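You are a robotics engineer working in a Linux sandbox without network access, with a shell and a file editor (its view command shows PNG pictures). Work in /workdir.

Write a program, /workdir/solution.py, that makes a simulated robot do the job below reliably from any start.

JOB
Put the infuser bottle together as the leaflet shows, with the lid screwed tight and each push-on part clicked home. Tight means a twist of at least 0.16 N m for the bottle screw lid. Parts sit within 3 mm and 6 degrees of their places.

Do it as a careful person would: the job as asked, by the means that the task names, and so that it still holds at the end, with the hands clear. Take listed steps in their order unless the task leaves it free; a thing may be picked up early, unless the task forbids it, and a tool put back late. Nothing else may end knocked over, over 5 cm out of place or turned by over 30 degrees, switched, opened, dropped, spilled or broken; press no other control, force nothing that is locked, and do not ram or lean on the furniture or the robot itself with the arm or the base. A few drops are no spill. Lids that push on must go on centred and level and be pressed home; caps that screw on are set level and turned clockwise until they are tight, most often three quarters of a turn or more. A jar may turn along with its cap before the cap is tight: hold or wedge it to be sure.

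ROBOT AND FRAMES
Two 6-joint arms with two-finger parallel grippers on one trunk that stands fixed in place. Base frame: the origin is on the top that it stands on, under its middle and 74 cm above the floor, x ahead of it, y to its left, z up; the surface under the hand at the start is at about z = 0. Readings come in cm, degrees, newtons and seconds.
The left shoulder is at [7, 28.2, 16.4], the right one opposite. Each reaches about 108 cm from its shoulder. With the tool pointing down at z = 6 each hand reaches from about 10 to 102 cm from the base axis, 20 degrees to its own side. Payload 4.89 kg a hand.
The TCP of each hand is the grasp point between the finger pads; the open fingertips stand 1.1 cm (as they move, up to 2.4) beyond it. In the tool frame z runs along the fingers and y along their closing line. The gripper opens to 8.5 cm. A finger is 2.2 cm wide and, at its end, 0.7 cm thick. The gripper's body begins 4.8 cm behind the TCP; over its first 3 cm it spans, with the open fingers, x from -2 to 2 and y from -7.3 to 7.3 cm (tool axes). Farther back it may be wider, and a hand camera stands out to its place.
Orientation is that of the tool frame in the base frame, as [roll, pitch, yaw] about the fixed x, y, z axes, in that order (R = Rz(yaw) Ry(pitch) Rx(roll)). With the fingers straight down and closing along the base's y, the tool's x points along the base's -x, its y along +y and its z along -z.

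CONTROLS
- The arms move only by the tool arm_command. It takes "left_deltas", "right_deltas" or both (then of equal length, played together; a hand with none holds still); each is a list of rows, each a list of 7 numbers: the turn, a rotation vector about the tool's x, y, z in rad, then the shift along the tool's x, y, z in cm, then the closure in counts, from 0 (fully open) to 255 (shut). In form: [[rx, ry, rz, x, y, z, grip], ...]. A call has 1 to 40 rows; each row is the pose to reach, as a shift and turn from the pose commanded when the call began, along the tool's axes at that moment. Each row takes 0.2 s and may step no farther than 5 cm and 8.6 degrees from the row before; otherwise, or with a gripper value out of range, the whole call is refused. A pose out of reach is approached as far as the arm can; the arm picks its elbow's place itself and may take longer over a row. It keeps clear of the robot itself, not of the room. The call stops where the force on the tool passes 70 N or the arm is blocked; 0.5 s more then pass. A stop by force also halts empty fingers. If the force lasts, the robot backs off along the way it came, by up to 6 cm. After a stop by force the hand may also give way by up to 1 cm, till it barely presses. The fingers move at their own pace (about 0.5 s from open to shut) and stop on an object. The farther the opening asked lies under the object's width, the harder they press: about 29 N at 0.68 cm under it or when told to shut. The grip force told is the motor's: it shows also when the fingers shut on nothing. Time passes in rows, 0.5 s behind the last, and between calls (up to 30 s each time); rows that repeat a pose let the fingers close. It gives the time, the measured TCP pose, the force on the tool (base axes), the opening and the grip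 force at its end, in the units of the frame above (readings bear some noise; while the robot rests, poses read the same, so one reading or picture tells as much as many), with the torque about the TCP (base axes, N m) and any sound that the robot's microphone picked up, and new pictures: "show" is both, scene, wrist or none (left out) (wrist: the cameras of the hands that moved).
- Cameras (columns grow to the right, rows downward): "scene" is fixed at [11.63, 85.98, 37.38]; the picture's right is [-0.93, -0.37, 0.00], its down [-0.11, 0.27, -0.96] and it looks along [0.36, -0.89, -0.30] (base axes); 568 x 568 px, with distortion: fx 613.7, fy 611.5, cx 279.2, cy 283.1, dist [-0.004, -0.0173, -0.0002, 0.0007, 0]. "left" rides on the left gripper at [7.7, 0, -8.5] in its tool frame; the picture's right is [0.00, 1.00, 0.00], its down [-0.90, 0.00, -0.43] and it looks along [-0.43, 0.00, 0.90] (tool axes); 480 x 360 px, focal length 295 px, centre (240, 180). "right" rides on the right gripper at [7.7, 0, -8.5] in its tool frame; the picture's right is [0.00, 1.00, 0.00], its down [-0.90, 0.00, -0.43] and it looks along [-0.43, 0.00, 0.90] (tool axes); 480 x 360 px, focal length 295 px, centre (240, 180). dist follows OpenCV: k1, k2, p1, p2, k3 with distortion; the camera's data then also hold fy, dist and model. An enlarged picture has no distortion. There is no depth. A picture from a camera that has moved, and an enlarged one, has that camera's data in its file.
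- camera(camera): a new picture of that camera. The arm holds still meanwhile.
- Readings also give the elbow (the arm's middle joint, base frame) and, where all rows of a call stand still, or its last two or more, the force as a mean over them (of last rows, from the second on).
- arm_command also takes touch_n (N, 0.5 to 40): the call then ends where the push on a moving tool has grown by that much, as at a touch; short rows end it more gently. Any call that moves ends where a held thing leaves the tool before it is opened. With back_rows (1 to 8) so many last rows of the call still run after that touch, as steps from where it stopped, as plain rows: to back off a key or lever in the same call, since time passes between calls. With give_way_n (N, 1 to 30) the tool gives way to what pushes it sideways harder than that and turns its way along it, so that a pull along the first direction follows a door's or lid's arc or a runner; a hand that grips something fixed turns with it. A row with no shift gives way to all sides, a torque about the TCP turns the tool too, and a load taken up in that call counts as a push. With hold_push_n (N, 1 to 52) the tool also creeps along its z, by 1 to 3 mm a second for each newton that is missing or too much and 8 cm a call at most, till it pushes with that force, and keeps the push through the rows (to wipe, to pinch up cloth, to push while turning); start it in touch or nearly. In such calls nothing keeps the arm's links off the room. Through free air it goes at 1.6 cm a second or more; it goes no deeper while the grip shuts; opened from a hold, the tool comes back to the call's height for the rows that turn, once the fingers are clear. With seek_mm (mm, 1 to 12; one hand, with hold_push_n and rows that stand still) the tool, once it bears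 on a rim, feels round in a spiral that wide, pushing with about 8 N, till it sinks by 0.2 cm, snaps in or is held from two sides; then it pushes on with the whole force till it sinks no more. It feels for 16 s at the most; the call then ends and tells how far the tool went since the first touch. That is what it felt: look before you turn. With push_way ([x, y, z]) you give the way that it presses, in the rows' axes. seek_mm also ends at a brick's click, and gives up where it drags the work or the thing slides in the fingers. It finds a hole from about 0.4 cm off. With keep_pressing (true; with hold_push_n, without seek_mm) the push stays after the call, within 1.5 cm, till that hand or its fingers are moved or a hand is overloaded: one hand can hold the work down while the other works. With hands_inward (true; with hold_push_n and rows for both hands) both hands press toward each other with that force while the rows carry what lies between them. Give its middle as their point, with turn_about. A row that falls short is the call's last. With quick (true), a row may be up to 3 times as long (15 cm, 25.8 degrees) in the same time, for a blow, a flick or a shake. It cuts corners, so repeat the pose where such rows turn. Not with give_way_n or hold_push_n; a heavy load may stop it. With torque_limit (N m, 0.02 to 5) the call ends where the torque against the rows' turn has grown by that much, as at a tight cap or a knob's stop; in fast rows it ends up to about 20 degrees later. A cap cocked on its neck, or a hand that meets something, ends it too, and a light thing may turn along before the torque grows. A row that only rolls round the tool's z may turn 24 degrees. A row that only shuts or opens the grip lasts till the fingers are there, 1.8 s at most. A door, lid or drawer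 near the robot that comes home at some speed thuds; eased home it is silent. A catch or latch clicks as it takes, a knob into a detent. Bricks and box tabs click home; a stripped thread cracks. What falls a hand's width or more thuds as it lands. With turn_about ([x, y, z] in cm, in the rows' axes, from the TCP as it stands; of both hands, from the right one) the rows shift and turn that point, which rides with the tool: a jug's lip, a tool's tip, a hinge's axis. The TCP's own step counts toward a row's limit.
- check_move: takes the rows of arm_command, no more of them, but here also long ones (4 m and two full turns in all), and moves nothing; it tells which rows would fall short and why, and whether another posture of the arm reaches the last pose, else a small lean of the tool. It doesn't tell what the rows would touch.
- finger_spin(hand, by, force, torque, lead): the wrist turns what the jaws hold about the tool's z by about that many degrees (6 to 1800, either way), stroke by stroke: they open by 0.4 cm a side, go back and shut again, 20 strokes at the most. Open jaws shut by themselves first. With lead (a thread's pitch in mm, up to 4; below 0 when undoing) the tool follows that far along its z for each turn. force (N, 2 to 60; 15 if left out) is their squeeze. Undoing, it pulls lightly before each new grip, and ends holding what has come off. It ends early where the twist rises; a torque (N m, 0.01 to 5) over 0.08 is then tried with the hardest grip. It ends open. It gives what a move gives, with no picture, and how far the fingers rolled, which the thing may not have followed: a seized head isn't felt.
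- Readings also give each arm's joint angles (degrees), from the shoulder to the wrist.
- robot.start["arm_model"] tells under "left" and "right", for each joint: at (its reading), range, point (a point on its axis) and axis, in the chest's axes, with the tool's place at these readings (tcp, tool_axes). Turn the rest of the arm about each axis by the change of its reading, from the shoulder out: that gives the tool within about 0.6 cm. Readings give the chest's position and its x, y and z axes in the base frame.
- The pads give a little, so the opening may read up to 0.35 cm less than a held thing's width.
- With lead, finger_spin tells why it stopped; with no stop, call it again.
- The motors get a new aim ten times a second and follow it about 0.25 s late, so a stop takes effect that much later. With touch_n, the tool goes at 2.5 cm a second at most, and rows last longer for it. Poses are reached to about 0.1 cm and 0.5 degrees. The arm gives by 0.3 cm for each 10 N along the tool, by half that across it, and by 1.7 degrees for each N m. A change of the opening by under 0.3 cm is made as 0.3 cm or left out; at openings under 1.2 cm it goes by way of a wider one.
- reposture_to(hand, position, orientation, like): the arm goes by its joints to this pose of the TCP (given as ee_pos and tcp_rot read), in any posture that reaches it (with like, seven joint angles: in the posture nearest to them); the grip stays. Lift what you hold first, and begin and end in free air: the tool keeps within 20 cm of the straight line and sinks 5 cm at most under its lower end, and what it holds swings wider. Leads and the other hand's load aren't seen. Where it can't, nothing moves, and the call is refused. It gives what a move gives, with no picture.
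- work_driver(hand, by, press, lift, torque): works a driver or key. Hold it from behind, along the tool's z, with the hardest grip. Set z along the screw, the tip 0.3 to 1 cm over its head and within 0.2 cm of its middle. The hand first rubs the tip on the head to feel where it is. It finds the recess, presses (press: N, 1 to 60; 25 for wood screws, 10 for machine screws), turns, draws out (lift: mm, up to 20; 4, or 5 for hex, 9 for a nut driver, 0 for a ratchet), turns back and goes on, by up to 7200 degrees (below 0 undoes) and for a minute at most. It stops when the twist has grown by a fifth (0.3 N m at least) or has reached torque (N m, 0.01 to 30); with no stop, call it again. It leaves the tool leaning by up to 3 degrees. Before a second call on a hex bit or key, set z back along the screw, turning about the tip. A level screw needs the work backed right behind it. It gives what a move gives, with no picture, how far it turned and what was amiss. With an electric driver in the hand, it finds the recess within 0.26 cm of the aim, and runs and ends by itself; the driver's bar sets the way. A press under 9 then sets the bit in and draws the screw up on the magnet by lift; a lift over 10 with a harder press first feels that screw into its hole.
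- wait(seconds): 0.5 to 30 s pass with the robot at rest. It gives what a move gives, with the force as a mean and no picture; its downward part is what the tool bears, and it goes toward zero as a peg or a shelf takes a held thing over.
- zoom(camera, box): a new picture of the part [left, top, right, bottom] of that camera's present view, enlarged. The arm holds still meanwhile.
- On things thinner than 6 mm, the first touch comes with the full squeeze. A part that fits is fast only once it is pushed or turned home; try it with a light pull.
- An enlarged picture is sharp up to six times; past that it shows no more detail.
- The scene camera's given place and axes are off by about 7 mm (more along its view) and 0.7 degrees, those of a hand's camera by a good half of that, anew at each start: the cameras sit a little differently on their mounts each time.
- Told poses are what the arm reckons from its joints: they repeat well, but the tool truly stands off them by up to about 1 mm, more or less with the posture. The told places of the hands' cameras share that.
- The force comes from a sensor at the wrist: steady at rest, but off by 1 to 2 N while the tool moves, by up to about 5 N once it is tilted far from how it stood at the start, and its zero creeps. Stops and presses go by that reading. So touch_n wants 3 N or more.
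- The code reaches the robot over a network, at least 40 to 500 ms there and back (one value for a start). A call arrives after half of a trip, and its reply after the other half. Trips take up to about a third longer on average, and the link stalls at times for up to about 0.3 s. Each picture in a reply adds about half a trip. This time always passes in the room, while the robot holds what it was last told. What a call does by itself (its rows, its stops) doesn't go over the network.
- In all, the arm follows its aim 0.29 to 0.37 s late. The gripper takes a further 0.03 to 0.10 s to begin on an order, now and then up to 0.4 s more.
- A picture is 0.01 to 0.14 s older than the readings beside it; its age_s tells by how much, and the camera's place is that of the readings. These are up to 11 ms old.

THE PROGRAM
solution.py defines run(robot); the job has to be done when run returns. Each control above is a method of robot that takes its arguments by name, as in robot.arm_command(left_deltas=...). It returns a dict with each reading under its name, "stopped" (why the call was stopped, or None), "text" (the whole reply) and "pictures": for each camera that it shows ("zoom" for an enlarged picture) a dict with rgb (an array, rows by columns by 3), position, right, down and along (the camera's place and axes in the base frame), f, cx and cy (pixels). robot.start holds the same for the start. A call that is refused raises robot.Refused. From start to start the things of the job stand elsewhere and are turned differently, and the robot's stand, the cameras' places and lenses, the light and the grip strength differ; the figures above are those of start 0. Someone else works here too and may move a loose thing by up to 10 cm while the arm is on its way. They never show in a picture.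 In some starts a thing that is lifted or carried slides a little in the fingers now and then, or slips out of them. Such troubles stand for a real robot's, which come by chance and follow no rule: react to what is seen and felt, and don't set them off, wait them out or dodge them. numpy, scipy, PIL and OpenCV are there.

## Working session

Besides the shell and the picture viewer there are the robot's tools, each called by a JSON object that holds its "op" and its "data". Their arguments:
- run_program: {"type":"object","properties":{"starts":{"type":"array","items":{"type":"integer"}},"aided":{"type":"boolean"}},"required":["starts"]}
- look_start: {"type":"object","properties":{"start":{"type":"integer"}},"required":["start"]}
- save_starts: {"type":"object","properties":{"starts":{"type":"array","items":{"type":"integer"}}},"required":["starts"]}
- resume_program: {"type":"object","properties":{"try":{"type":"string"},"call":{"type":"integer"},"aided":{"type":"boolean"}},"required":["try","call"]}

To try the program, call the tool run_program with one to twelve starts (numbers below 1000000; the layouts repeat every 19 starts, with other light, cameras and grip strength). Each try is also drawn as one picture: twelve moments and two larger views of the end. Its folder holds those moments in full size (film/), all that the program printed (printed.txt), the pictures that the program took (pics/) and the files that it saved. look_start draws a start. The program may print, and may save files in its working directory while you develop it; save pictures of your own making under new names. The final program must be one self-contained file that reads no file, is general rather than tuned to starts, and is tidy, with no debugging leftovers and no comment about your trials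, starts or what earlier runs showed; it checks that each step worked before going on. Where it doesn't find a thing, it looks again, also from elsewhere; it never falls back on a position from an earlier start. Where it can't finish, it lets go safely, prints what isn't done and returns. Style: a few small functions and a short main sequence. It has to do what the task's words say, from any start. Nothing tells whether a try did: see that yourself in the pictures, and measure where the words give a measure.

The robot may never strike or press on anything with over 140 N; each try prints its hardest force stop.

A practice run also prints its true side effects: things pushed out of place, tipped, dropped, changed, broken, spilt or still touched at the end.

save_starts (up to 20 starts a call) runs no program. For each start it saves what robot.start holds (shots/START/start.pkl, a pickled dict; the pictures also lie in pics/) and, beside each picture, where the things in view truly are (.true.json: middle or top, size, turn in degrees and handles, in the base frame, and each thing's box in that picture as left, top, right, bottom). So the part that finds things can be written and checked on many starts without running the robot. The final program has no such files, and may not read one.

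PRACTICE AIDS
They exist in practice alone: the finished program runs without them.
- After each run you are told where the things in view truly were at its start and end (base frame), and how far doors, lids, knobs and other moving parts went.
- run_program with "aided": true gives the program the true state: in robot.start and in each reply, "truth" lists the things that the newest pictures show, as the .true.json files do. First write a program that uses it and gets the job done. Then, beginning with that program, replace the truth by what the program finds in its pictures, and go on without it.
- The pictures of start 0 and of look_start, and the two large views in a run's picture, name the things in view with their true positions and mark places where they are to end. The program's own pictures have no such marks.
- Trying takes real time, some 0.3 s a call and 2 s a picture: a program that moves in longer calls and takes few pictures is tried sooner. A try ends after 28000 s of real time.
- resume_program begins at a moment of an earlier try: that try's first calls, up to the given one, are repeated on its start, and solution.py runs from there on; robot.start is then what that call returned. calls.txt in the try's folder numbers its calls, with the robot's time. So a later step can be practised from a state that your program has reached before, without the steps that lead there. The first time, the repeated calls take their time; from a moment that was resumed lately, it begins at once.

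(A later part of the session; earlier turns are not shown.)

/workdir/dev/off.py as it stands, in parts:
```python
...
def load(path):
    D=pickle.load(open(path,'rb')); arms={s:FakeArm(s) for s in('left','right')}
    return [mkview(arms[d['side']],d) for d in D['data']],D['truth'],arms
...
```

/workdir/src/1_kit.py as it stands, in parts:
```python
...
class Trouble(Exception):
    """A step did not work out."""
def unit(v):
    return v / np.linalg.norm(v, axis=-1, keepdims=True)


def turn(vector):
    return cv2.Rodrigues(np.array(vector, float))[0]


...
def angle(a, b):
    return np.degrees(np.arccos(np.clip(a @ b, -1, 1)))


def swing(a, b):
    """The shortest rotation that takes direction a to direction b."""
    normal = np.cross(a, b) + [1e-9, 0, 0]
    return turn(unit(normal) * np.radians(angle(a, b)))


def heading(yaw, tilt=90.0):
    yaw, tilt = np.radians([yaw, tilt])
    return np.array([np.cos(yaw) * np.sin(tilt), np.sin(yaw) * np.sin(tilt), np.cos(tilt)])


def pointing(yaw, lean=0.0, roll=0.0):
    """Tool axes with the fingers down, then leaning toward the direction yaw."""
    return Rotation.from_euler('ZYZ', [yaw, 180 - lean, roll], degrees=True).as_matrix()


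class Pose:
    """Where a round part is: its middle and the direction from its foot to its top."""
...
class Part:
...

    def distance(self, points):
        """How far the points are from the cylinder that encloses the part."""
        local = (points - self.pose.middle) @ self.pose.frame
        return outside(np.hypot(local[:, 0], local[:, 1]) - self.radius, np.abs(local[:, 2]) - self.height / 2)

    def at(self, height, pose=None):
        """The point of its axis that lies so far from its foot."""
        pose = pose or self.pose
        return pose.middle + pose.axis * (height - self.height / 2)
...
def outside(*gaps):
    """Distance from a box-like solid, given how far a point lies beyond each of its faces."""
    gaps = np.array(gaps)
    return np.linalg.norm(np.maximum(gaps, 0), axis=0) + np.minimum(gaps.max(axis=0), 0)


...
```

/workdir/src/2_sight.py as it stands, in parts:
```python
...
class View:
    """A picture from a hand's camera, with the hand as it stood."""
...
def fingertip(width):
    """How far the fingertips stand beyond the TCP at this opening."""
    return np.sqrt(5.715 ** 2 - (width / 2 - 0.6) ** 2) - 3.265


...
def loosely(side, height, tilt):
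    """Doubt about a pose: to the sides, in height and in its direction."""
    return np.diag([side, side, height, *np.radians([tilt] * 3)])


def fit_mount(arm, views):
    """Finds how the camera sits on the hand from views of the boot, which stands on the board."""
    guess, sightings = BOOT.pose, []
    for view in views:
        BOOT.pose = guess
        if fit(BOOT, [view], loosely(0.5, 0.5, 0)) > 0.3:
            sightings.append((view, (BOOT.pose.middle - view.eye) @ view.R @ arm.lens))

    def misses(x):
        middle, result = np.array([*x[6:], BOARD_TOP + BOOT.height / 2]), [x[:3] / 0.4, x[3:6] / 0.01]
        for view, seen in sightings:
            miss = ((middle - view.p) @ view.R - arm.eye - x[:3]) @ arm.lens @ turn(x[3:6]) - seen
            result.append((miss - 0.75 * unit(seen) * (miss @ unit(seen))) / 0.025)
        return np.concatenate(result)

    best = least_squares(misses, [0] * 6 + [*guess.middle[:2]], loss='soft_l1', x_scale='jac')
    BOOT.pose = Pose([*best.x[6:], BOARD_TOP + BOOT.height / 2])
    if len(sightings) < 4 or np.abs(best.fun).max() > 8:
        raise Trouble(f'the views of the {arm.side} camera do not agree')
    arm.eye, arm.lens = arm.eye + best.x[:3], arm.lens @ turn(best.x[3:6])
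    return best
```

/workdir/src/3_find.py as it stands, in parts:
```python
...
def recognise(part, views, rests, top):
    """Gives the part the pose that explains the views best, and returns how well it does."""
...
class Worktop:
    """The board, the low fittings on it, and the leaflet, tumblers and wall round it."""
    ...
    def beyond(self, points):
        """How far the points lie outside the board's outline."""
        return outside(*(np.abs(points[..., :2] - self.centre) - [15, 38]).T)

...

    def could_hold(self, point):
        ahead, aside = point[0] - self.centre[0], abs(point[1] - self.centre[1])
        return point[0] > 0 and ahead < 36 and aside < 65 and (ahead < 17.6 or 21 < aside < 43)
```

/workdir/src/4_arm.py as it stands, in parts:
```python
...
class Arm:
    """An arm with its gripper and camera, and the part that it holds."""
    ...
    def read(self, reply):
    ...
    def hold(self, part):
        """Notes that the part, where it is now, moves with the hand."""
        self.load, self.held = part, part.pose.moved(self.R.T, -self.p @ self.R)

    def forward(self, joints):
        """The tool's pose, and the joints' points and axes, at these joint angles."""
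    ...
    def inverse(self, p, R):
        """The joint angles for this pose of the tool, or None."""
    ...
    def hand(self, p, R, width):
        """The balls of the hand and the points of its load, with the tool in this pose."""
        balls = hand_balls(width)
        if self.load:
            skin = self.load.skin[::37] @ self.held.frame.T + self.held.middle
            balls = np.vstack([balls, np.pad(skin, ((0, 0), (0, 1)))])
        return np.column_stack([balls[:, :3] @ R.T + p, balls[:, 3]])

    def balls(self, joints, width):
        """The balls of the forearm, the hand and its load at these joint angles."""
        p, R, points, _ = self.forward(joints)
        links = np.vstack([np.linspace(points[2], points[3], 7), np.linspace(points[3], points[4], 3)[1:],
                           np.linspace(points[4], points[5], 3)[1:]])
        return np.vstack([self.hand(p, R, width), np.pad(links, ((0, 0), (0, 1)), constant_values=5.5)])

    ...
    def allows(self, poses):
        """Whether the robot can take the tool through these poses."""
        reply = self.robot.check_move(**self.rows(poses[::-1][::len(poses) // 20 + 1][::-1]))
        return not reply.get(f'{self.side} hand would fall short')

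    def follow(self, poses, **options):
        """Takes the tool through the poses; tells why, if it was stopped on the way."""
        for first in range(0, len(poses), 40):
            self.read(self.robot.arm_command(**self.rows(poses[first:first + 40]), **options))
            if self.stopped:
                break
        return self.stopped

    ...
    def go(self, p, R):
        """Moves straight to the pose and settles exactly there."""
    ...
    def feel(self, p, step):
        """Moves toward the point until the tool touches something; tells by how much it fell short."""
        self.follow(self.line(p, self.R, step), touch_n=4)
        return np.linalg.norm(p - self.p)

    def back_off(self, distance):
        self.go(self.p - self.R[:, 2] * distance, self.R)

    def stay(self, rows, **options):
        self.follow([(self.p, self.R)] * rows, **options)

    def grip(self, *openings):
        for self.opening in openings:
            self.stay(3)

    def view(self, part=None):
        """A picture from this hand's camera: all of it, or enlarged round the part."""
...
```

```bash
cd /workdir && python - <<'E'
p='/workdir/src/3_find.py'; s=open(p).read()
s=s.replace('''    def could_hold(self, point):''','''    def distance(self, points):
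        """How far the points are above the top, and how far from the leaflet, the tumblers and the wall."""
        ahead, aside, z = points[:, 0] - self.centre[0], np.abs(points[:, 1] - self.centre[1]), points[:, 2]
        leaflet = outside((17.6 - ahead) * 0.83 + z * 0.56, aside - 27, z - 26.5)
        tumblers = outside(17 - ahead, 42 - aside, z - 9.5)
        return np.minimum(z, outside(self.beyond(points), z - BOARD_TOP)), np.min([leaflet, tumblers, 37 - ahead], axis=0)

    def could_hold(self, point):''')
open(p,'w').write(s)
p='/workdir/src/4_arm.py'; s=open(p).read()
s=s.replace('''        """The balls of the forearm, the hand and its load at these joint angles."""
        p, R, points, _ = self.forward(joints)
        links = np.vstack([np.linspace(points[2], points[3], 7), np.linspace(points[3], points[4], 3)[1:],
                           np.linspace(points[4], points[5], 3)[1:]])
''','''        """The balls of the hand, its load and the arm's links at these joint angles."""
        p, R, points, _ = self.forward(joints)
        bends = [points[1], points[2] + points[1] - points[0], *points[2:]]
        links = np.vstack([np.linspace(a, b, int(np.linalg.norm(b - a) / 5) + 2) for a, b in zip(bends, bends[1:])])
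''')
open(p,'w').write(s)
E
cat > src/5_bench.py <<'E'


class Bench:
    """Both arms, what stands round them, and the parts that are on the bottle so far."""

    def __init__(self, robot):
        self.arms, self.top, self.bottle = [Arm(robot, 'left'), Arm(robot, 'right')], None, [BOOT]
        self.random = np.random.default_rng(0)

    def other(self, arm):
        return self.arms[arm is self.arms[0]]

    def clearance(self, arm, joints, width, ignore=()):
        """The room that the arm has at these joint angles. The fingertips and the load may come close to the top."""
        if joints is None:
            return -np.inf
        balls, other = arm.balls(joints, width), self.other(arm)
        points, radii, others = balls[:, :3], balls[:, 3], other.balls(other.joints, other.width)
        gaps = [(cdist(points, others[:, :3]) - others[:, 3]).min(axis=1)]
        gaps += [part.distance(points) for part in PARTS if part.pose and part is not arm.load and part not in ignore]
        if self.top:
            below, around = self.top.distance(points)
            gaps += [around, radii + (below - radii) * np.where(radii < 1, 10, 1)]
        return (np.min(gaps, axis=0) - radii).min()

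    def route(self, arm, p, R):
        """Poses that lead to this one well clear of everything, or None."""
        ends, last, width = [(arm.p, arm.R), (p, R)], arm.inverse(p, R), max(arm.width, arm.opening)
        needed = min(1.7, *(self.clearance(arm, joints, width) for joints in (arm.joints, last))) - 0.2
        if last is None:
            return None
        lowest = [(arm.hand(*end, width) @ [0, 0, 1, -1]).min() for end in ends]
        for height in (0, 12, 17, 22, 27, 33)[int(np.linalg.norm(p - arm.p) > 12):]:
            raised = [arm.inverse(q + UP * (height - z), S) for (q, S), z in zip(ends, lowest) if z < height]
            if any(joints is None for joints in raised):
                continue
            stops, path = [arm.joints, *raised, last], []
            for a, b in zip(stops, stops[1:]):
                places = [arm.forward(joints)[0] for joints in np.linspace(a, b, 9)]
                length = max(8 * np.linalg.norm(np.diff(places, axis=0), axis=1).max() / 4, np.abs(b - a).max() / 6)
                turned = np.degrees(np.linalg.norm((b - a) @ arm.forward((a + b) / 2)[3] * np.pi / 180))
                path += list(np.linspace(a, b, int(max(length, turned / 6)) + 2)[1:])
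            if all(self.clearance(arm, joints, width) > needed for joints in path):
                poses = [arm.forward(joints)[:2] for joints in path[:-1]] + [(p, R)]
                if arm.allows(poses):
                    return poses
        return None

    def travel(self, arm, p, R):
        """Takes the tool to the pose if there is a clear way; tells whether there was."""
        for _ in range(3):
            poses = self.route(arm, p, R)
            if poses is None:
                return False
            if not arm.follow(poses + [(p, R)]):
                return True
            if arm.load:
                check_load(arm)
        raise Trouble(f'the {arm.side} arm was held up: {arm.stopped}')

    def park(self, arm):
        places = [np.array([x, y * arm.sign, z]) for x, y, z in ((44, 42, 30), (40, 36, 34), (46, 48, 38))]
        if np.linalg.norm(arm.p - places[0]) > 2 and not any(self.travel(arm, p, pointing(0)) for p in places):
            raise Trouble(f'the {arm.side} arm has no clear way back')

    def look(self, arm, point, R, direction, distance, part=None):
        """A view of the point from so far, along a direction in the tool's frame; None if the hand can't go there."""
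        p = point - R @ (unit(np.array(direction, float)) * distance + arm.eye)
        if self.clearance(arm, arm.inverse(p, R), arm.opening) > 1.5 and self.travel(arm, p, R):
            return arm.view(part)
        return None

    def survey(self, stations):
        """Wide views from both hands, at stations (x, y toward the hand's side, lean)."""
        views = []
        for arm in self.arms:
            self.park(self.other(arm))
            arm.grip(8.5)
            views += [arm.view() for x, y, lean in stations
                      if self.travel(arm, np.array([x, y * arm.sign, 33]), pointing(0, lean))]
        self.park(arm)
        return views

    def calibrate(self, arm):
        self.park(self.other(arm))
        views = [self.look(arm, BOOT.pose.middle, pointing(yaw * arm.sign), [-back, side, 1], distance, BOOT)
                 for yaw, back, side, distance in ((-100, .2, .35, 22), (-100, .6, -.35, 36), (0, .2, 0, 38),
                                                   (0, .6, 0, 24), (50, .2, -.35, 22), (50, .6, .25, 25))]
        for _ in range(3):
            fit_mount(arm, [view for view in views if view])
E
cat > src/6_steps.py <<'E'


# ---------------------------------------------------------------- handling

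NEAR_STATIONS = ((39, 33, 0), (39, 11, 0), (31, 11, -20), (33, 33, -20))
FAR_STATIONS = ((42, 52, 0), (32, 52, -15), (48, 22, 0), (30, 0, -30), (30, 22, -30))


class Step:
    """How a part is held and where it goes. Heights count from the part's foot, seat and rim from the boot's."""

    def __init__(self, part, guide, seat, tips, width, flank=None, aside=0.0, rim=None, clicks=False,
                 enter=None, squeeze=None, release=None):
        self.part, self.guide, self.seat, self.tips, self.width = part, guide, seat, tips, width
        self.flank, self.aside, self.rim, self.clicks = flank or part.height / 2, aside, rim, clicks
        self.enter, self.squeeze = enter or width + 1.4, squeeze or [max(width - 1, 0)]
        self.release = release or [width + 0.8]


STEPS = [
    Step(BODY, BOOT, seat=0.4, tips=13.4, width=4.45, flank=10.5, clicks=True),
    Step(SLEEVE, BOOT, seat=2.4, tips=3.7, width=0.57, aside=2.72, rim=15.4),
    Step(LOOP, SLEEVE, seat=13.1, tips=-0.15, width=5.6),
    Step(BASKET, LOOP, seat=6.9, tips=8.85, width=3.63, flank=5.3),
    Step(STICK, BASKET, seat=7.3, tips=7.35, width=2.2, flank=5.0, rim=16.7, release=[1.9, 2.3]),
    Step(STOPPER, STICK, seat=14.46, tips=1.4, width=1.17, flank=0.68, rim=16.6, clicks=True,
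         squeeze=[1.5, 0.85], release=[1.7]),
    Step(STRAINER, BASKET, seat=16.1, tips=1.05, width=0.99, flank=0.66, clicks=True),
    Step(RING, STRAINER, seat=15.7, tips=0.15, width=1.95, rim=16.9, enter=1.25, squeeze=[1.95], release=[1.3]),
    Step(LID, STRAINER, seat=13.9, tips=2.3, width=5.55),
    Step(SPOUT, LID, seat=18.0, tips=1.4, width=1.41, flank=2.3, clicks=True),
    Step(CAP, SPOUT, seat=18.86, tips=1.3, width=2.3, clicks=True),
]


def identify(bench, part, views):
    """Finds the part in wide views; tells whether they show it."""
    rests = part.rests()
    standing, pose = recognise(part, views, rests[:1], bench.top), part.pose
    lying = recognise(part, views, rests[1:], bench.top)
    if standing > 0.7 * lying:
        part.pose = pose
    if max(standing, lying) < 0.12:
        part.pose = None
    return part.pose is not None


def search(bench, part, arm=None):
    """Looks for a part that is not where it was expected: round about there, and then everywhere."""
    print(f'looking for the {part.name}')
    if arm and part.pose:
        last, part.pose = part.pose.middle * [1, 1, 0], None
        views = [bench.look(arm, last, pointing(yaw * arm.sign), [-0.4, 0, 1], 42) for yaw in (0, -90)]
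        if identify(bench, part, [view for view in views if view]):
            return
    if not any(identify(bench, part, bench.survey(stations)) for stations in (NEAR_STATIONS, FAR_STATIONS)):
        raise Trouble(f'the {part.name} is not to be seen')


def take_stock(bench):
    views = bench.survey(NEAR_STATIONS)
    bench.top = Worktop(views)
    for part in (BOOT, BODY):
        if not identify(bench, part, views):
            search(bench, part)
    for arm in bench.arms[::-1]:
        bench.calibrate(arm)
    for part in PARTS[1:]:
        identify(bench, part, views)


def girth(part, height):
    """The part's outer diameter at that height."""
    return np.nonzero(part.solid[int(height * 50) + 1])[0].max() / 25 + 0.04


def grasp(step, style):
    """The tool's pose for holding the part, and the width held. A style is a yaw, and for a lying part a lean too."""
    part, (yaw, lean) = step.part, style
    if part.pose.tilt < 25:
        R = part.pose.frame @ pointing(yaw)
        return part.at(step.tips) + R @ [0, step.aside, -fingertip(step.width)], R, step.width
    toward_foot = np.degrees(np.arctan2(*-part.pose.axis[1::-1]))
    R = pointing(toward_foot, lean, yaw) if part.pose.tilt < 165 else pointing(yaw, lean, 180)
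    width, slope = girth(part, step.flank), np.sin(np.radians(lean))
    tips = part.at(step.flank) + R[:, 2] * (0.15 * width + 0.08)
    floor = (part.skin @ part.pose.frame[2]).min() + part.pose.middle[2]
    if lean:
        tips += R[:, 0] * np.sign(R[2, 0]) * max(0, 1.1 - (tips[2] - floor - 0.15) / slope)
    return tips - R[:, 2] * fingertip(width), R, width


def hover(step, style):
    """The tool's pose just short of the grasp, and the opening there."""
    p, R, width = grasp(step, style)
    nearest = (step.part.skin @ step.part.pose.frame.T + step.part.pose.middle - p) @ R[:, 2]
    opening = step.enter if step.part.pose.tilt < 25 else width + 1.4
    return p + R[:, 2] * min(nearest.min() - 5.0, -3.0), R, opening


def plan_grasp(bench, step):
    """The arm and the style that reach the part with most room."""
    part, options = step.part, []
    if part.pose.tilt >= 165:
        styles = [(yaw, lean) for yaw in range(0, 360, 30) for lean in (55, 45)]
    elif part.pose.tilt >= 25:
        styles = [(yaw, lean) for yaw in (0, 180) for lean in (62, 54, 45, 35, 25, 12, 0)]
    else:
        styles = [(yaw, 0) for yaw in ((90, 270) if part is LOOP else range(0, 360, 15))]
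    for arm in bench.arms:
        for style in styles:
            (p, R, _), (above, _, opening) = grasp(step, style), hover(step, style)
            joints = arm.inverse(p, R)
            room = min(bench.clearance(arm, joints, opening, [part]),
                       bench.clearance(arm, arm.inverse(above, R), opening, [part]))
            if room > 0.05:
                slant = abs(part.pose.tilt - style[1] - 43) if part.pose.tilt >= 25 else 0
                cost = slant / 10 - 4 * min(room, 1.5) + np.abs(joints - [25, 15, 115, 130, 90, 0]).max() / 60
                options.append((cost + bench.random.random() * 0.3, arm, style))
    for _, arm, style in sorted(options, key=lambda option: option[0])[:40]:
        bench.park(bench.other(arm))
        (p, R, _), (above, _, arm.opening) = grasp(step, style), hover(step, style)
        poses = bench.route(arm, above, R)
        if poses and arm.allows(poses + [(p, R)]):
            return arm, style
    raise Trouble(f'no hand can get at the {part.name}')


def two_views(bench, arm, part, p, R):
    """Views of the part from over it, if there is room, and from the pose, where the tool stays."""
    over, views = p + R @ [-6, 0, -2], []
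    if bench.clearance(arm, arm.inverse(over, R), arm.opening) > 1.5 and bench.travel(arm, over, R):
        views.append(arm.view(part))
    if not bench.travel(arm, p, R):
        raise Trouble(f'the {arm.side} arm has no clear way to the {part.name}')
    return views + [arm.view(part)]


def approach(bench, step):
    """Brings a hand over the part and sees that the part is there."""
    part = step.part
    for _ in range(4):
        if not part.pose:
            search(bench, part)
        arm, style = plan_grasp(bench, step)
        expected = part.pose
        views = two_views(bench, arm, part, *hover(step, style)[:2])
        fit(part, views, loosely(0.4, 0.3, 6))
        if fit(part, views[-1:], loosely(0.03, 0.03, 0.3)) < 0.2:
            part.pose = expected
            search(bench, part, arm)
        elif np.linalg.norm(part.pose.middle - expected.middle) < 1.2 and angle(part.pose.axis, expected.axis) < 12:
            fit(part, views, loosely(0.1, 0.1, 2))
            if part.pose.tilt < 4:
                part.pose = Pose(part.pose.middle)
                fit(part, views, loosely(0.1, 0.1, 0))
            return arm, style
    raise Trouble(f'the {part.name} is not where it seemed to be')


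def pick(bench, step):
    """Takes the part up, and returns the arm that holds it."""
    part = step.part
    arm, style = approach(bench, step)
    (p, R, width), standing = grasp(step, style), part.pose.tilt < 25
    above = hover(step, style)[0]
    arm.go(above + R[:, 2] * 2, R)
    if arm.feel(p, 0.4) < 0.25:
        arm.go(p, R)
        entered = arm.opening
        arm.grip(*step.squeeze if standing else [width - 1])
        if abs(arm.width - width) < 0.3:
            arm.hold(part)
            arm.go(arm.p + UP * 4, R)
            return arm
        arm.grip(entered)
    arm.go(above, R)
    raise Trouble(f'the fingers missed the {part.name}')


def check_load(arm):
    """Sees how the part sits in the fingers."""
    part, (x, y, z) = arm.load, arm.R.T
    doubt = [[*0.1 * x, 0, 0, 0], [*0.05 * y, 0, 0, 0], [*0.15 * z, 0, 0, 0], [*np.cross(y, part.pose.middle - arm.p) * 0.03, *y * 0.03]]
    pose = part.pose
    score = fit(part, [arm.view(part)], doubt)
    part.pose = pose
    if score < 0.1:
        arm.load = part.pose = None
        raise Trouble(f'the {part.name} slipped out of the fingers')


def placing(arm, pose, yaw=0.0):
    """The tool's pose that puts the held part in that pose, turned by yaw from how the hand stands."""
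    R = turn(UP * np.radians(yaw)) @ swing(arm.load.pose.axis, pose.axis) @ arm.R
    return pose.middle - R @ arm.held.middle, R


def put_down(bench, arm):
    """Sets the held part on a free spot of the board, upright if the grip allows it."""
    part, pose = arm.load, arm.load.pose
    x, y = np.meshgrid(np.arange(-11, 9, 2), np.arange(-33, 34, 3))
    spots = np.column_stack([x.ravel(), y.ravel(), 0 * x.ravel()]) + [*bench.top.centre, BOARD_TOP]
    room = np.min([other.distance(spots) - 3 - 5 * (other is BOOT) for other in PARTS if other.pose and other is not part]
                  + [cdist(spots, bench.top.fittings).min(axis=1)], axis=0) - part.radius
    spots = spots[np.argsort(np.linalg.norm(spots - [*pose.middle[:2], 0], axis=1) / 10 - np.minimum(room, 4))][:12]
    tipping = np.degrees(np.arctan2(part.section[:2, 0].max(), part.height / 2))
    lying = [tilt for tilt, _ in part.rests() if 25 < tilt < pose.tilt - 20]
    for tilt in [0, 0.3 * tipping, 0.6 * tipping, *lying, pose.tilt]:
        axis = heading(np.degrees(np.arctan2(*pose.axis[1::-1])), tilt)
        z, radius = arm.hand(*placing(arm, Pose([0, 0, 0], axis)), arm.width)[:, 2:].T
        rise = 0.1 - (z - radius)[radius < 1].min()
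        if (z - radius)[radius >= 1].min() + rise < 0.9:
            continue
        for spot in spots:
            goals = [placing(arm, Pose(spot + UP * rise, axis), yaw) for yaw in range(0, 360, 20)]
            rooms = [min(bench.clearance(arm, arm.inverse(p + shift, R), arm.width + 1.4) for shift in (UP, -5 * R[:, 2]))
                     for p, R in goals]
            p, R = goals[np.argmax(rooms)]
            if max(rooms) > 1 and bench.travel(arm, p + UP * 1.5, R):
                arm.feel(p - UP * 0.6, 0.1)
                let_go(arm, arm.width - 0.1, arm.width + 0.3, arm.width + 1.4)
                arm.back_off(min(part.height, 4) + 2)
                if tilt < tipping:
                    part.pose = Pose([*part.pose.middle[:2], BOARD_TOP + part.height / 2])
                return
    raise Trouble(f'there is no room to put the {part.name} down')


def let_go(arm, *openings):
    arm.load = None
    arm.grip(*openings)


# ---------------------------------------------------------------- assembling

def seat_of(step):
    """The pose that the part has on the bottle."""
    return Pose([*step.guide.pose.middle[:2], BOARD_TOP + step.seat + step.part.height / 2])


def shift_bottle(bench, shift):
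    for part in bench.bottle:
        part.pose = Pose(part.pose.middle + shift * [1, 1, 0])


def locate_bottle(bench, guide, views):
    """Moves the bottle to where the views show one of its parts; tells whether they do."""
    before = guide.pose
    score = fit(guide, views, loosely(0.3, 0.05, 0)) and fit(guide, views, loosely(0.08, 0.05, 0))
    shift, guide.pose = guide.pose.middle - before.middle, before
    if score > 0.2:
        shift_bottle(bench, shift)
    return score > 0.2


def carry_over(bench, arm, step):
    """Brings the held part over the bottle, upright and centred, and returns its height there above its seat."""
    part, seat = step.part, seat_of(step)
    lift = max(other.at(other.height)[2] for other in bench.bottle) + 2.2 - part.at(0, seat)[2]
    options = []
    for yaw in (0,) if part is LOOP else range(-180, 180, 15):
        p, R = placing(arm, seat, yaw)
        joints = arm.inverse(p + UP * lift, R)
        if bench.clearance(arm, joints, arm.width) > 0.5:
            options.append((abs(joints[5] + 160 if part is LID else joints[5] - arm.joints[5]), p + UP * lift, R))
    if not options:
        raise Trouble(f'there is no room over the bottle for the {part.name}')
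    _, p, R = min(options, key=lambda option: option[0])
    if not locate_bottle(bench, step.guide, two_views(bench, arm, step.guide, p, R)):
        raise Trouble('the bottle is not where it was')
    check_load(arm)
    return lift


def lower(arm, step, lift):
    """Feels the held part down into its place, trying a little aside if it catches on an edge."""
    p, R = placing(arm, seat_of(step))
    end = p + UP * (0.8 if step.part is LID else 0)
    if step.rim:
        end[2] = BOARD_TOP + step.rim + fingertip(arm.width)
    for aside in [0 * UP, *(0.08 * heading(yaw) for yaw in range(0, 360, 90)), *(0.16 * heading(yaw) for yaw in range(30, 390, 60))]:
        arm.go(np.array([*p[:2], min(p[2] + lift - 1.2, arm.p[2] + 0.5)]) + aside, R)
        arm.feel(end + aside - UP * (0 if step.part is STICK else 0.15), 0.15)
        if arm.p[2] < end[2] + 0.32:
            return
        arm.back_off(0.5)
    arm.go(p + UP * lift, R)
    raise Trouble(f'the {step.part.name} does not go in')


def push(arm, forces):
    """Presses harder and harder until something clicks."""
    clicks = arm.clicks
    for force in forces:
        arm.stay(8, hold_push_n=force)
        if arm.clicks > clicks:
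            return


def press(arm, step):
    """Presses on the part's top with the fingertips."""
    part = step.part
    arm.grip(0 if part is not BODY else 3.4)
    top = part.at(part.height, seat_of(step)) + UP * fingertip(arm.opening)
    arm.go(top + UP * 0.8, arm.R)
    arm.feel(top - UP * 0.3, 0.1)
    push(arm, (14, 22, 30, 36))


def hold_bottle(bench, arm):
    """Grips the bottle from the side, between the sleeve and the loop."""
    p = BODY.at(9.1)
    for yaw in (135, 125, 145, 155, 115):
        R = pointing(-yaw * arm.sign, 84, 180)
        arm.opening = 8.5
        if (bench.clearance(arm, arm.inverse(p, R), 8.5, bench.bottle) > 1
                and bench.travel(arm, p - R[:, 2] * 8, R)):
            if arm.feel(p, 0.4) < 0.3:
                arm.grip(6.5, 5.8, 5.3, 4.0)
                if abs(arm.width - 5.15) < 0.3:
                    return
            release_bottle(arm)
    raise Trouble('the bottle could not be held')


def release_bottle(arm):
    arm.grip(5.0, 5.6, 8.5)
    arm.back_off(8)


def twist(arm, degrees, step, **options):
    """Turns the hand clockwise about the bottle's axis, pressing lightly."""
    axis = LID.pose.middle
    turns = [turn(-UP * a) for a in np.radians(np.linspace(0, degrees, int(abs(degrees) / step) + 2)[1:])]
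    return arm.follow([(axis + T @ (arm.p - axis), T @ arm.R) for T in turns], **options)


def screw_tight(arm, step):
    for _ in range(6):
        arm.stay(4, hold_push_n=6)
        slack = arm.moment[2]
        while arm.joints[5] < 160:
            if twist(arm, min(120, 168 - arm.joints[5]), 8, hold_push_n=6, torque_limit=0.15):
                while arm.joints[5] < 170 and arm.moment[2] - slack < 0.3:
                    twist(arm, 4, 2, hold_push_n=6)
            if arm.moment[2] - slack >= 0.3:
                return
        let_go(arm, 6.6)
        twist(arm, -165 - arm.joints[5], 8)
        arm.grip(*step.squeeze)
        arm.hold(LID)
    raise Trouble('the lid does not get tight')


def is_seated(bench, arm, step):
    """Looks whether the part sits in its place."""
    part = step.part
    part.pose = seat = seat_of(step)
    top = max(other.at(other.height)[2] for other in bench.bottle + [part])
    arm.go(np.array([*arm.p[:2], top + 5]), arm.R)
    arm.opening = 8.5
    views = two_views(bench, arm, part, arm.p, arm.R)
    score = fit(part, views, loosely(0.2, 0.2, 3))
    miss = part.pose.middle - seat.middle
    return score > 0.15 and abs(miss[2]) < 0.25 and np.linalg.norm(miss) < 0.7 and part.pose.tilt < 5


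def mount(bench, step):
    part = step.part
    arm = pick(bench, step)
    if part.pose.tilt > 25:
        put_down(bench, arm)
        return False
    holder, clicks = bench.other(arm), arm.clicks
    if part is LID:
        bench.park(arm)
        hold_bottle(bench, holder)
    lower(arm, step, carry_over(bench, arm, step))
    if part is LID:
        screw_tight(arm, step)
    elif step.clicks and not step.rim:
        push(arm, (14, 22))
    let_go(arm, *step.release)
    if step.clicks and arm.clicks == clicks:
        arm.back_off(2.5)
        press(arm, step)
    if not is_seated(bench, arm, step) or step.clicks and arm.clicks == clicks:
        raise Trouble(f'the {part.name} does not sit right')
    if part is LID:
        release_bottle(holder)
    part.pose = Pose([*part.pose.middle[:2], seat_of(step).middle[2]])
    bench.bottle.append(part)
    return True


def run(robot):
    bench = Bench(robot)
    take_stock(bench)
    for step in STEPS:
        while not mount(bench, step):
            pass
    for arm in bench.arms:
        bench.park(arm)
E
cat > dev/hooks.py <<'E'


# ================================================================ practice hooks (not in the final program)
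import pickle as _pk, time as _tm, traceback as _tb
np.set_printoptions(precision=2, suppress=True, linewidth=200)
_N = {'bottle boot':BOOT,'bottle body':BODY,'grip sleeve':SLEEVE,'carry loop':LOOP,'infuser basket':BASKET,'ice stick':STICK,'ice stick stopper':STOPPER,'strainer':STRAINER,'seal ring':RING,'bottle screw lid':LID,'drinking spout':SPOUT,'spout cap':CAP}
_T, _S, _REC = {}, dict(calls=0, clock=0, depth=0, bench=None, view=0), []
class _Robot:
    def __init__(s, r): s.r, s.start, s.Refused = r, r.start, r.Refused
    def __getattr__(s, name):
        def call(**kw):
            rep = getattr(s.r, name)(**kw)
            _S['calls'] += 1; _S['clock'] = rep.get('clock', _S['clock'])
            if name == 'zoom':
                for t in rep.get('truth') or []:
                    if t['name'] in _N: _T[_N[t['name']].name] = t
            if name == 'check_move':
                for k in rep:
                    if 'fall short' in k and rep[k]: _say('check:', rep[k][:40], '...', rep[k][rep[k].find('(') :][:110])
            if name == 'arm_command':
                side = 'left' if 'left_deltas' in kw else 'right'
                opts = {k: v for k, v in kw.items() if 'deltas' not in k}
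                if rep['stopped'] or rep.get('heard') or opts:
                    w = rep[side + '_width']
                    _say(' ', side[0], opts, 'p', np.array(rep[side + '_ee_pos']), 'tip %.2f' % (rep[side + '_ee_pos'][2] - fingertip(w)), 'w', w, 'F', rep[side + '_wrist_force'], 'Mz', rep[side + '_moment'][2], 'j6', rep[side + '_joint angles'][6], (rep['stopped'] or '')[:60], rep.get('heard') or '')
            return rep
        return call
def _say(*a): print('[%d %.0fs]' % (_S['calls'], _S['clock']) + '  ' * _S['depth'], *a)
def _err(part):
    t = _T.get(part.name)
    if not part.pose: return 'none'
    s = f'{part.pose.middle} tilt {part.pose.tilt:.1f}'
    if t:
        c = np.array(t['centre'], float)
        if part is LOOP: c = c - 1.5 * heading(t['yaw']) - [0, 0, .1]
        s += f" err {part.pose.middle - c} true tilt {t['tilt']}"
    return s
def _trace(name, quiet=False):
    f = globals()[name]
    def g(*a, **k):
        parts = [x.part if isinstance(x, Step) else x for x in a if isinstance(x, (Step, Part))] or [x.load for x in a if isinstance(x, Arm) and x.load]
        if not quiet: _say('>', name, *[p.name for p in parts], *[x.side for x in a if isinstance(x, Arm)])
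        _S['depth'] += 1
        try: r = f(*a, **k)
        except Trouble as e:
            _S['depth'] -= 1; _say('!', name, e); raise
        _S['depth'] -= 1
        if quiet: _say('=', name, *[p.name + ' ' + _err(p) for p in parts[:1]], '->', *[getattr(x, 'side', x) for x in (r if isinstance(r, tuple) else (r,))])
        return r
    globals()[name] = g
_fit0, _view0 = fit, Arm.view
def _view(arm, part=None):
    v = _view0(arm, part); v.n = _S['view']; _S['view'] += 1; v.truth = dict(_T); return v
Arm.view = _view
_init0 = View.__init__
def _init(s, arm, picture):
    _init0(s, arm, picture); s.pic = picture
View.__init__ = _init
def fit(part, views, doubt):
    import sys
    who = sys._getframe(1).f_code.co_name
    before = {p.name: (p.pose.middle, p.pose.axis) for p in PARTS if p.pose}
    r = _fit0(part, views, doubt)
    if who not in ('recognise', 'fit_mount'):
        _say('fit', who, part.name, [v.n for v in views], 'score %.2f' % r, 'moved', part.pose.middle - before[part.name][0], _err(part))
    if who != 'recognise':
        for v in views:
            if not hasattr(v, 'kept'):
                v.kept = 1
                _REC.append(dict(n=v.n, who=who, part=part.name, poses=before, side=v.arm.side, p=v.p, R=v.R, w=float(v.width), eye=v.arm.eye, lens=v.arm.lens, truth=v.truth,
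                                 pic=dict(f=v.pic['f'], cx=v.pic['cx'], cy=v.pic['cy'], png=cv2.imencode('.png', v.pic['rgb'])[1])))
    return r
for _n in TRACE.split(): _trace(_n)
for _n in QUIET.split(): _trace(_n, True)
_mount0, _stock0, _run0 = mount, take_stock, run
def _dump(bench):
    st = dict(poses={p.name: p.pose and (p.pose.middle, p.pose.axis) for p in PARTS}, bottle=[p.name for p in bench.bottle], top=bench.top.__dict__,
              arms=[(a.eye, a.lens, a.opening) for a in bench.arms], start={k: bench.arms[0].robot.start[k] for k in ('arm_model',)}, f=bench.arms[0].f)
    _pk.dump(st, open('state_%d.pkl' % _S['calls'], 'wb'))
def mount(bench, step):
    _dump(bench)
    return _mount0(bench, step)
def take_stock(bench):
    if not RESUME:
        _stock0(bench)
        for a in bench.arms: _say('mount', a.side, a.eye)
        return
    st = _S['state']; byname = {p.name: p for p in PARTS}
    for n, q in st['poses'].items(): byname[n].pose = q and Pose(*q)
    bench.bottle = [byname[n] for n in st['bottle']]
    bench.top = Worktop.__new__(Worktop); bench.top.__dict__.update(st['top'])
    for a, (a.eye, a.lens, a.opening) in ((a, x) for a, x in zip(bench.arms, st['arms'])): pass
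    STEPS[:] = [s for s in STEPS if s.part not in bench.bottle]
def run(robot):
    r = _Robot(robot)
    if RESUME:
        st = _S['state'] = _pk.loads(bytes.fromhex(RESUME)); _S['calls'] = st['calls']
        z = np.zeros(3)
        r.start = {**robot.start, **st['start'], 'pictures': {s: dict(f=st['f'], position=z, right=z, down=z, along=z) for s in ('left', 'right')}}
    t = _tm.process_time()
    try: _run0(r)
    except Exception: print(_tb.format_exc()[-900:])
    finally:
        _pk.dump(_REC, open('views.pkl', 'wb')); _say('END cpu %.0f' % (_tm.process_time() - t))
E
cat > dev/build.py <<'E'
"""python dev/build.py [final | RUNDIR CALL] [extra.py]"""
import sys,glob,pickle,os
src=''.join(open(f).read() for f in sorted(glob.glob('/workdir/src/*.py')))
args=[a for a in sys.argv[1:] if not a.endswith('.py')]; extra=[a for a in sys.argv[1:] if a.endswith('.py')]
if args!=['final']:
    res=''
    if args:
        st=pickle.load(open(f'{args[0]}/state_{args[1]}.pkl','rb')); st['calls']=int(args[1]); res=pickle.dumps(st).hex()
    src+=f'\nRESUME={res!r}\n'+open('/workdir/dev/trace.txt').read()+open('/workdir/dev/hooks.py').read()+''.join(open(e).read() for e in extra)
compile(src,'solution.py','exec')
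open('/workdir/solution.py','w').write(src); print(len(src.splitlines()),'lines')
E
cat > dev/trace.txt <<'E'
TRACE='search pick put_down carry_over lower press hold_bottle screw_tight'
QUIET='identify plan_grasp is_seated mount'
E
sed -i 's/^    return best$//' src/2_sight.py && tail -5 src/2_sight.py && python dev/build.py
```

```text
    BOOT.pose = Pose([*best.x[6:], BOARD_TOP + BOOT.height / 2])
    if len(sightings) < 4 or np.abs(best.fun).max() > 8:
        raise Trouble(f'the views of the {arm.side} camera do not agree')
    arm.eye, arm.lens = arm.eye + best.x[:3], arm.lens @ turn(best.x[3:6])

1179 lines
```

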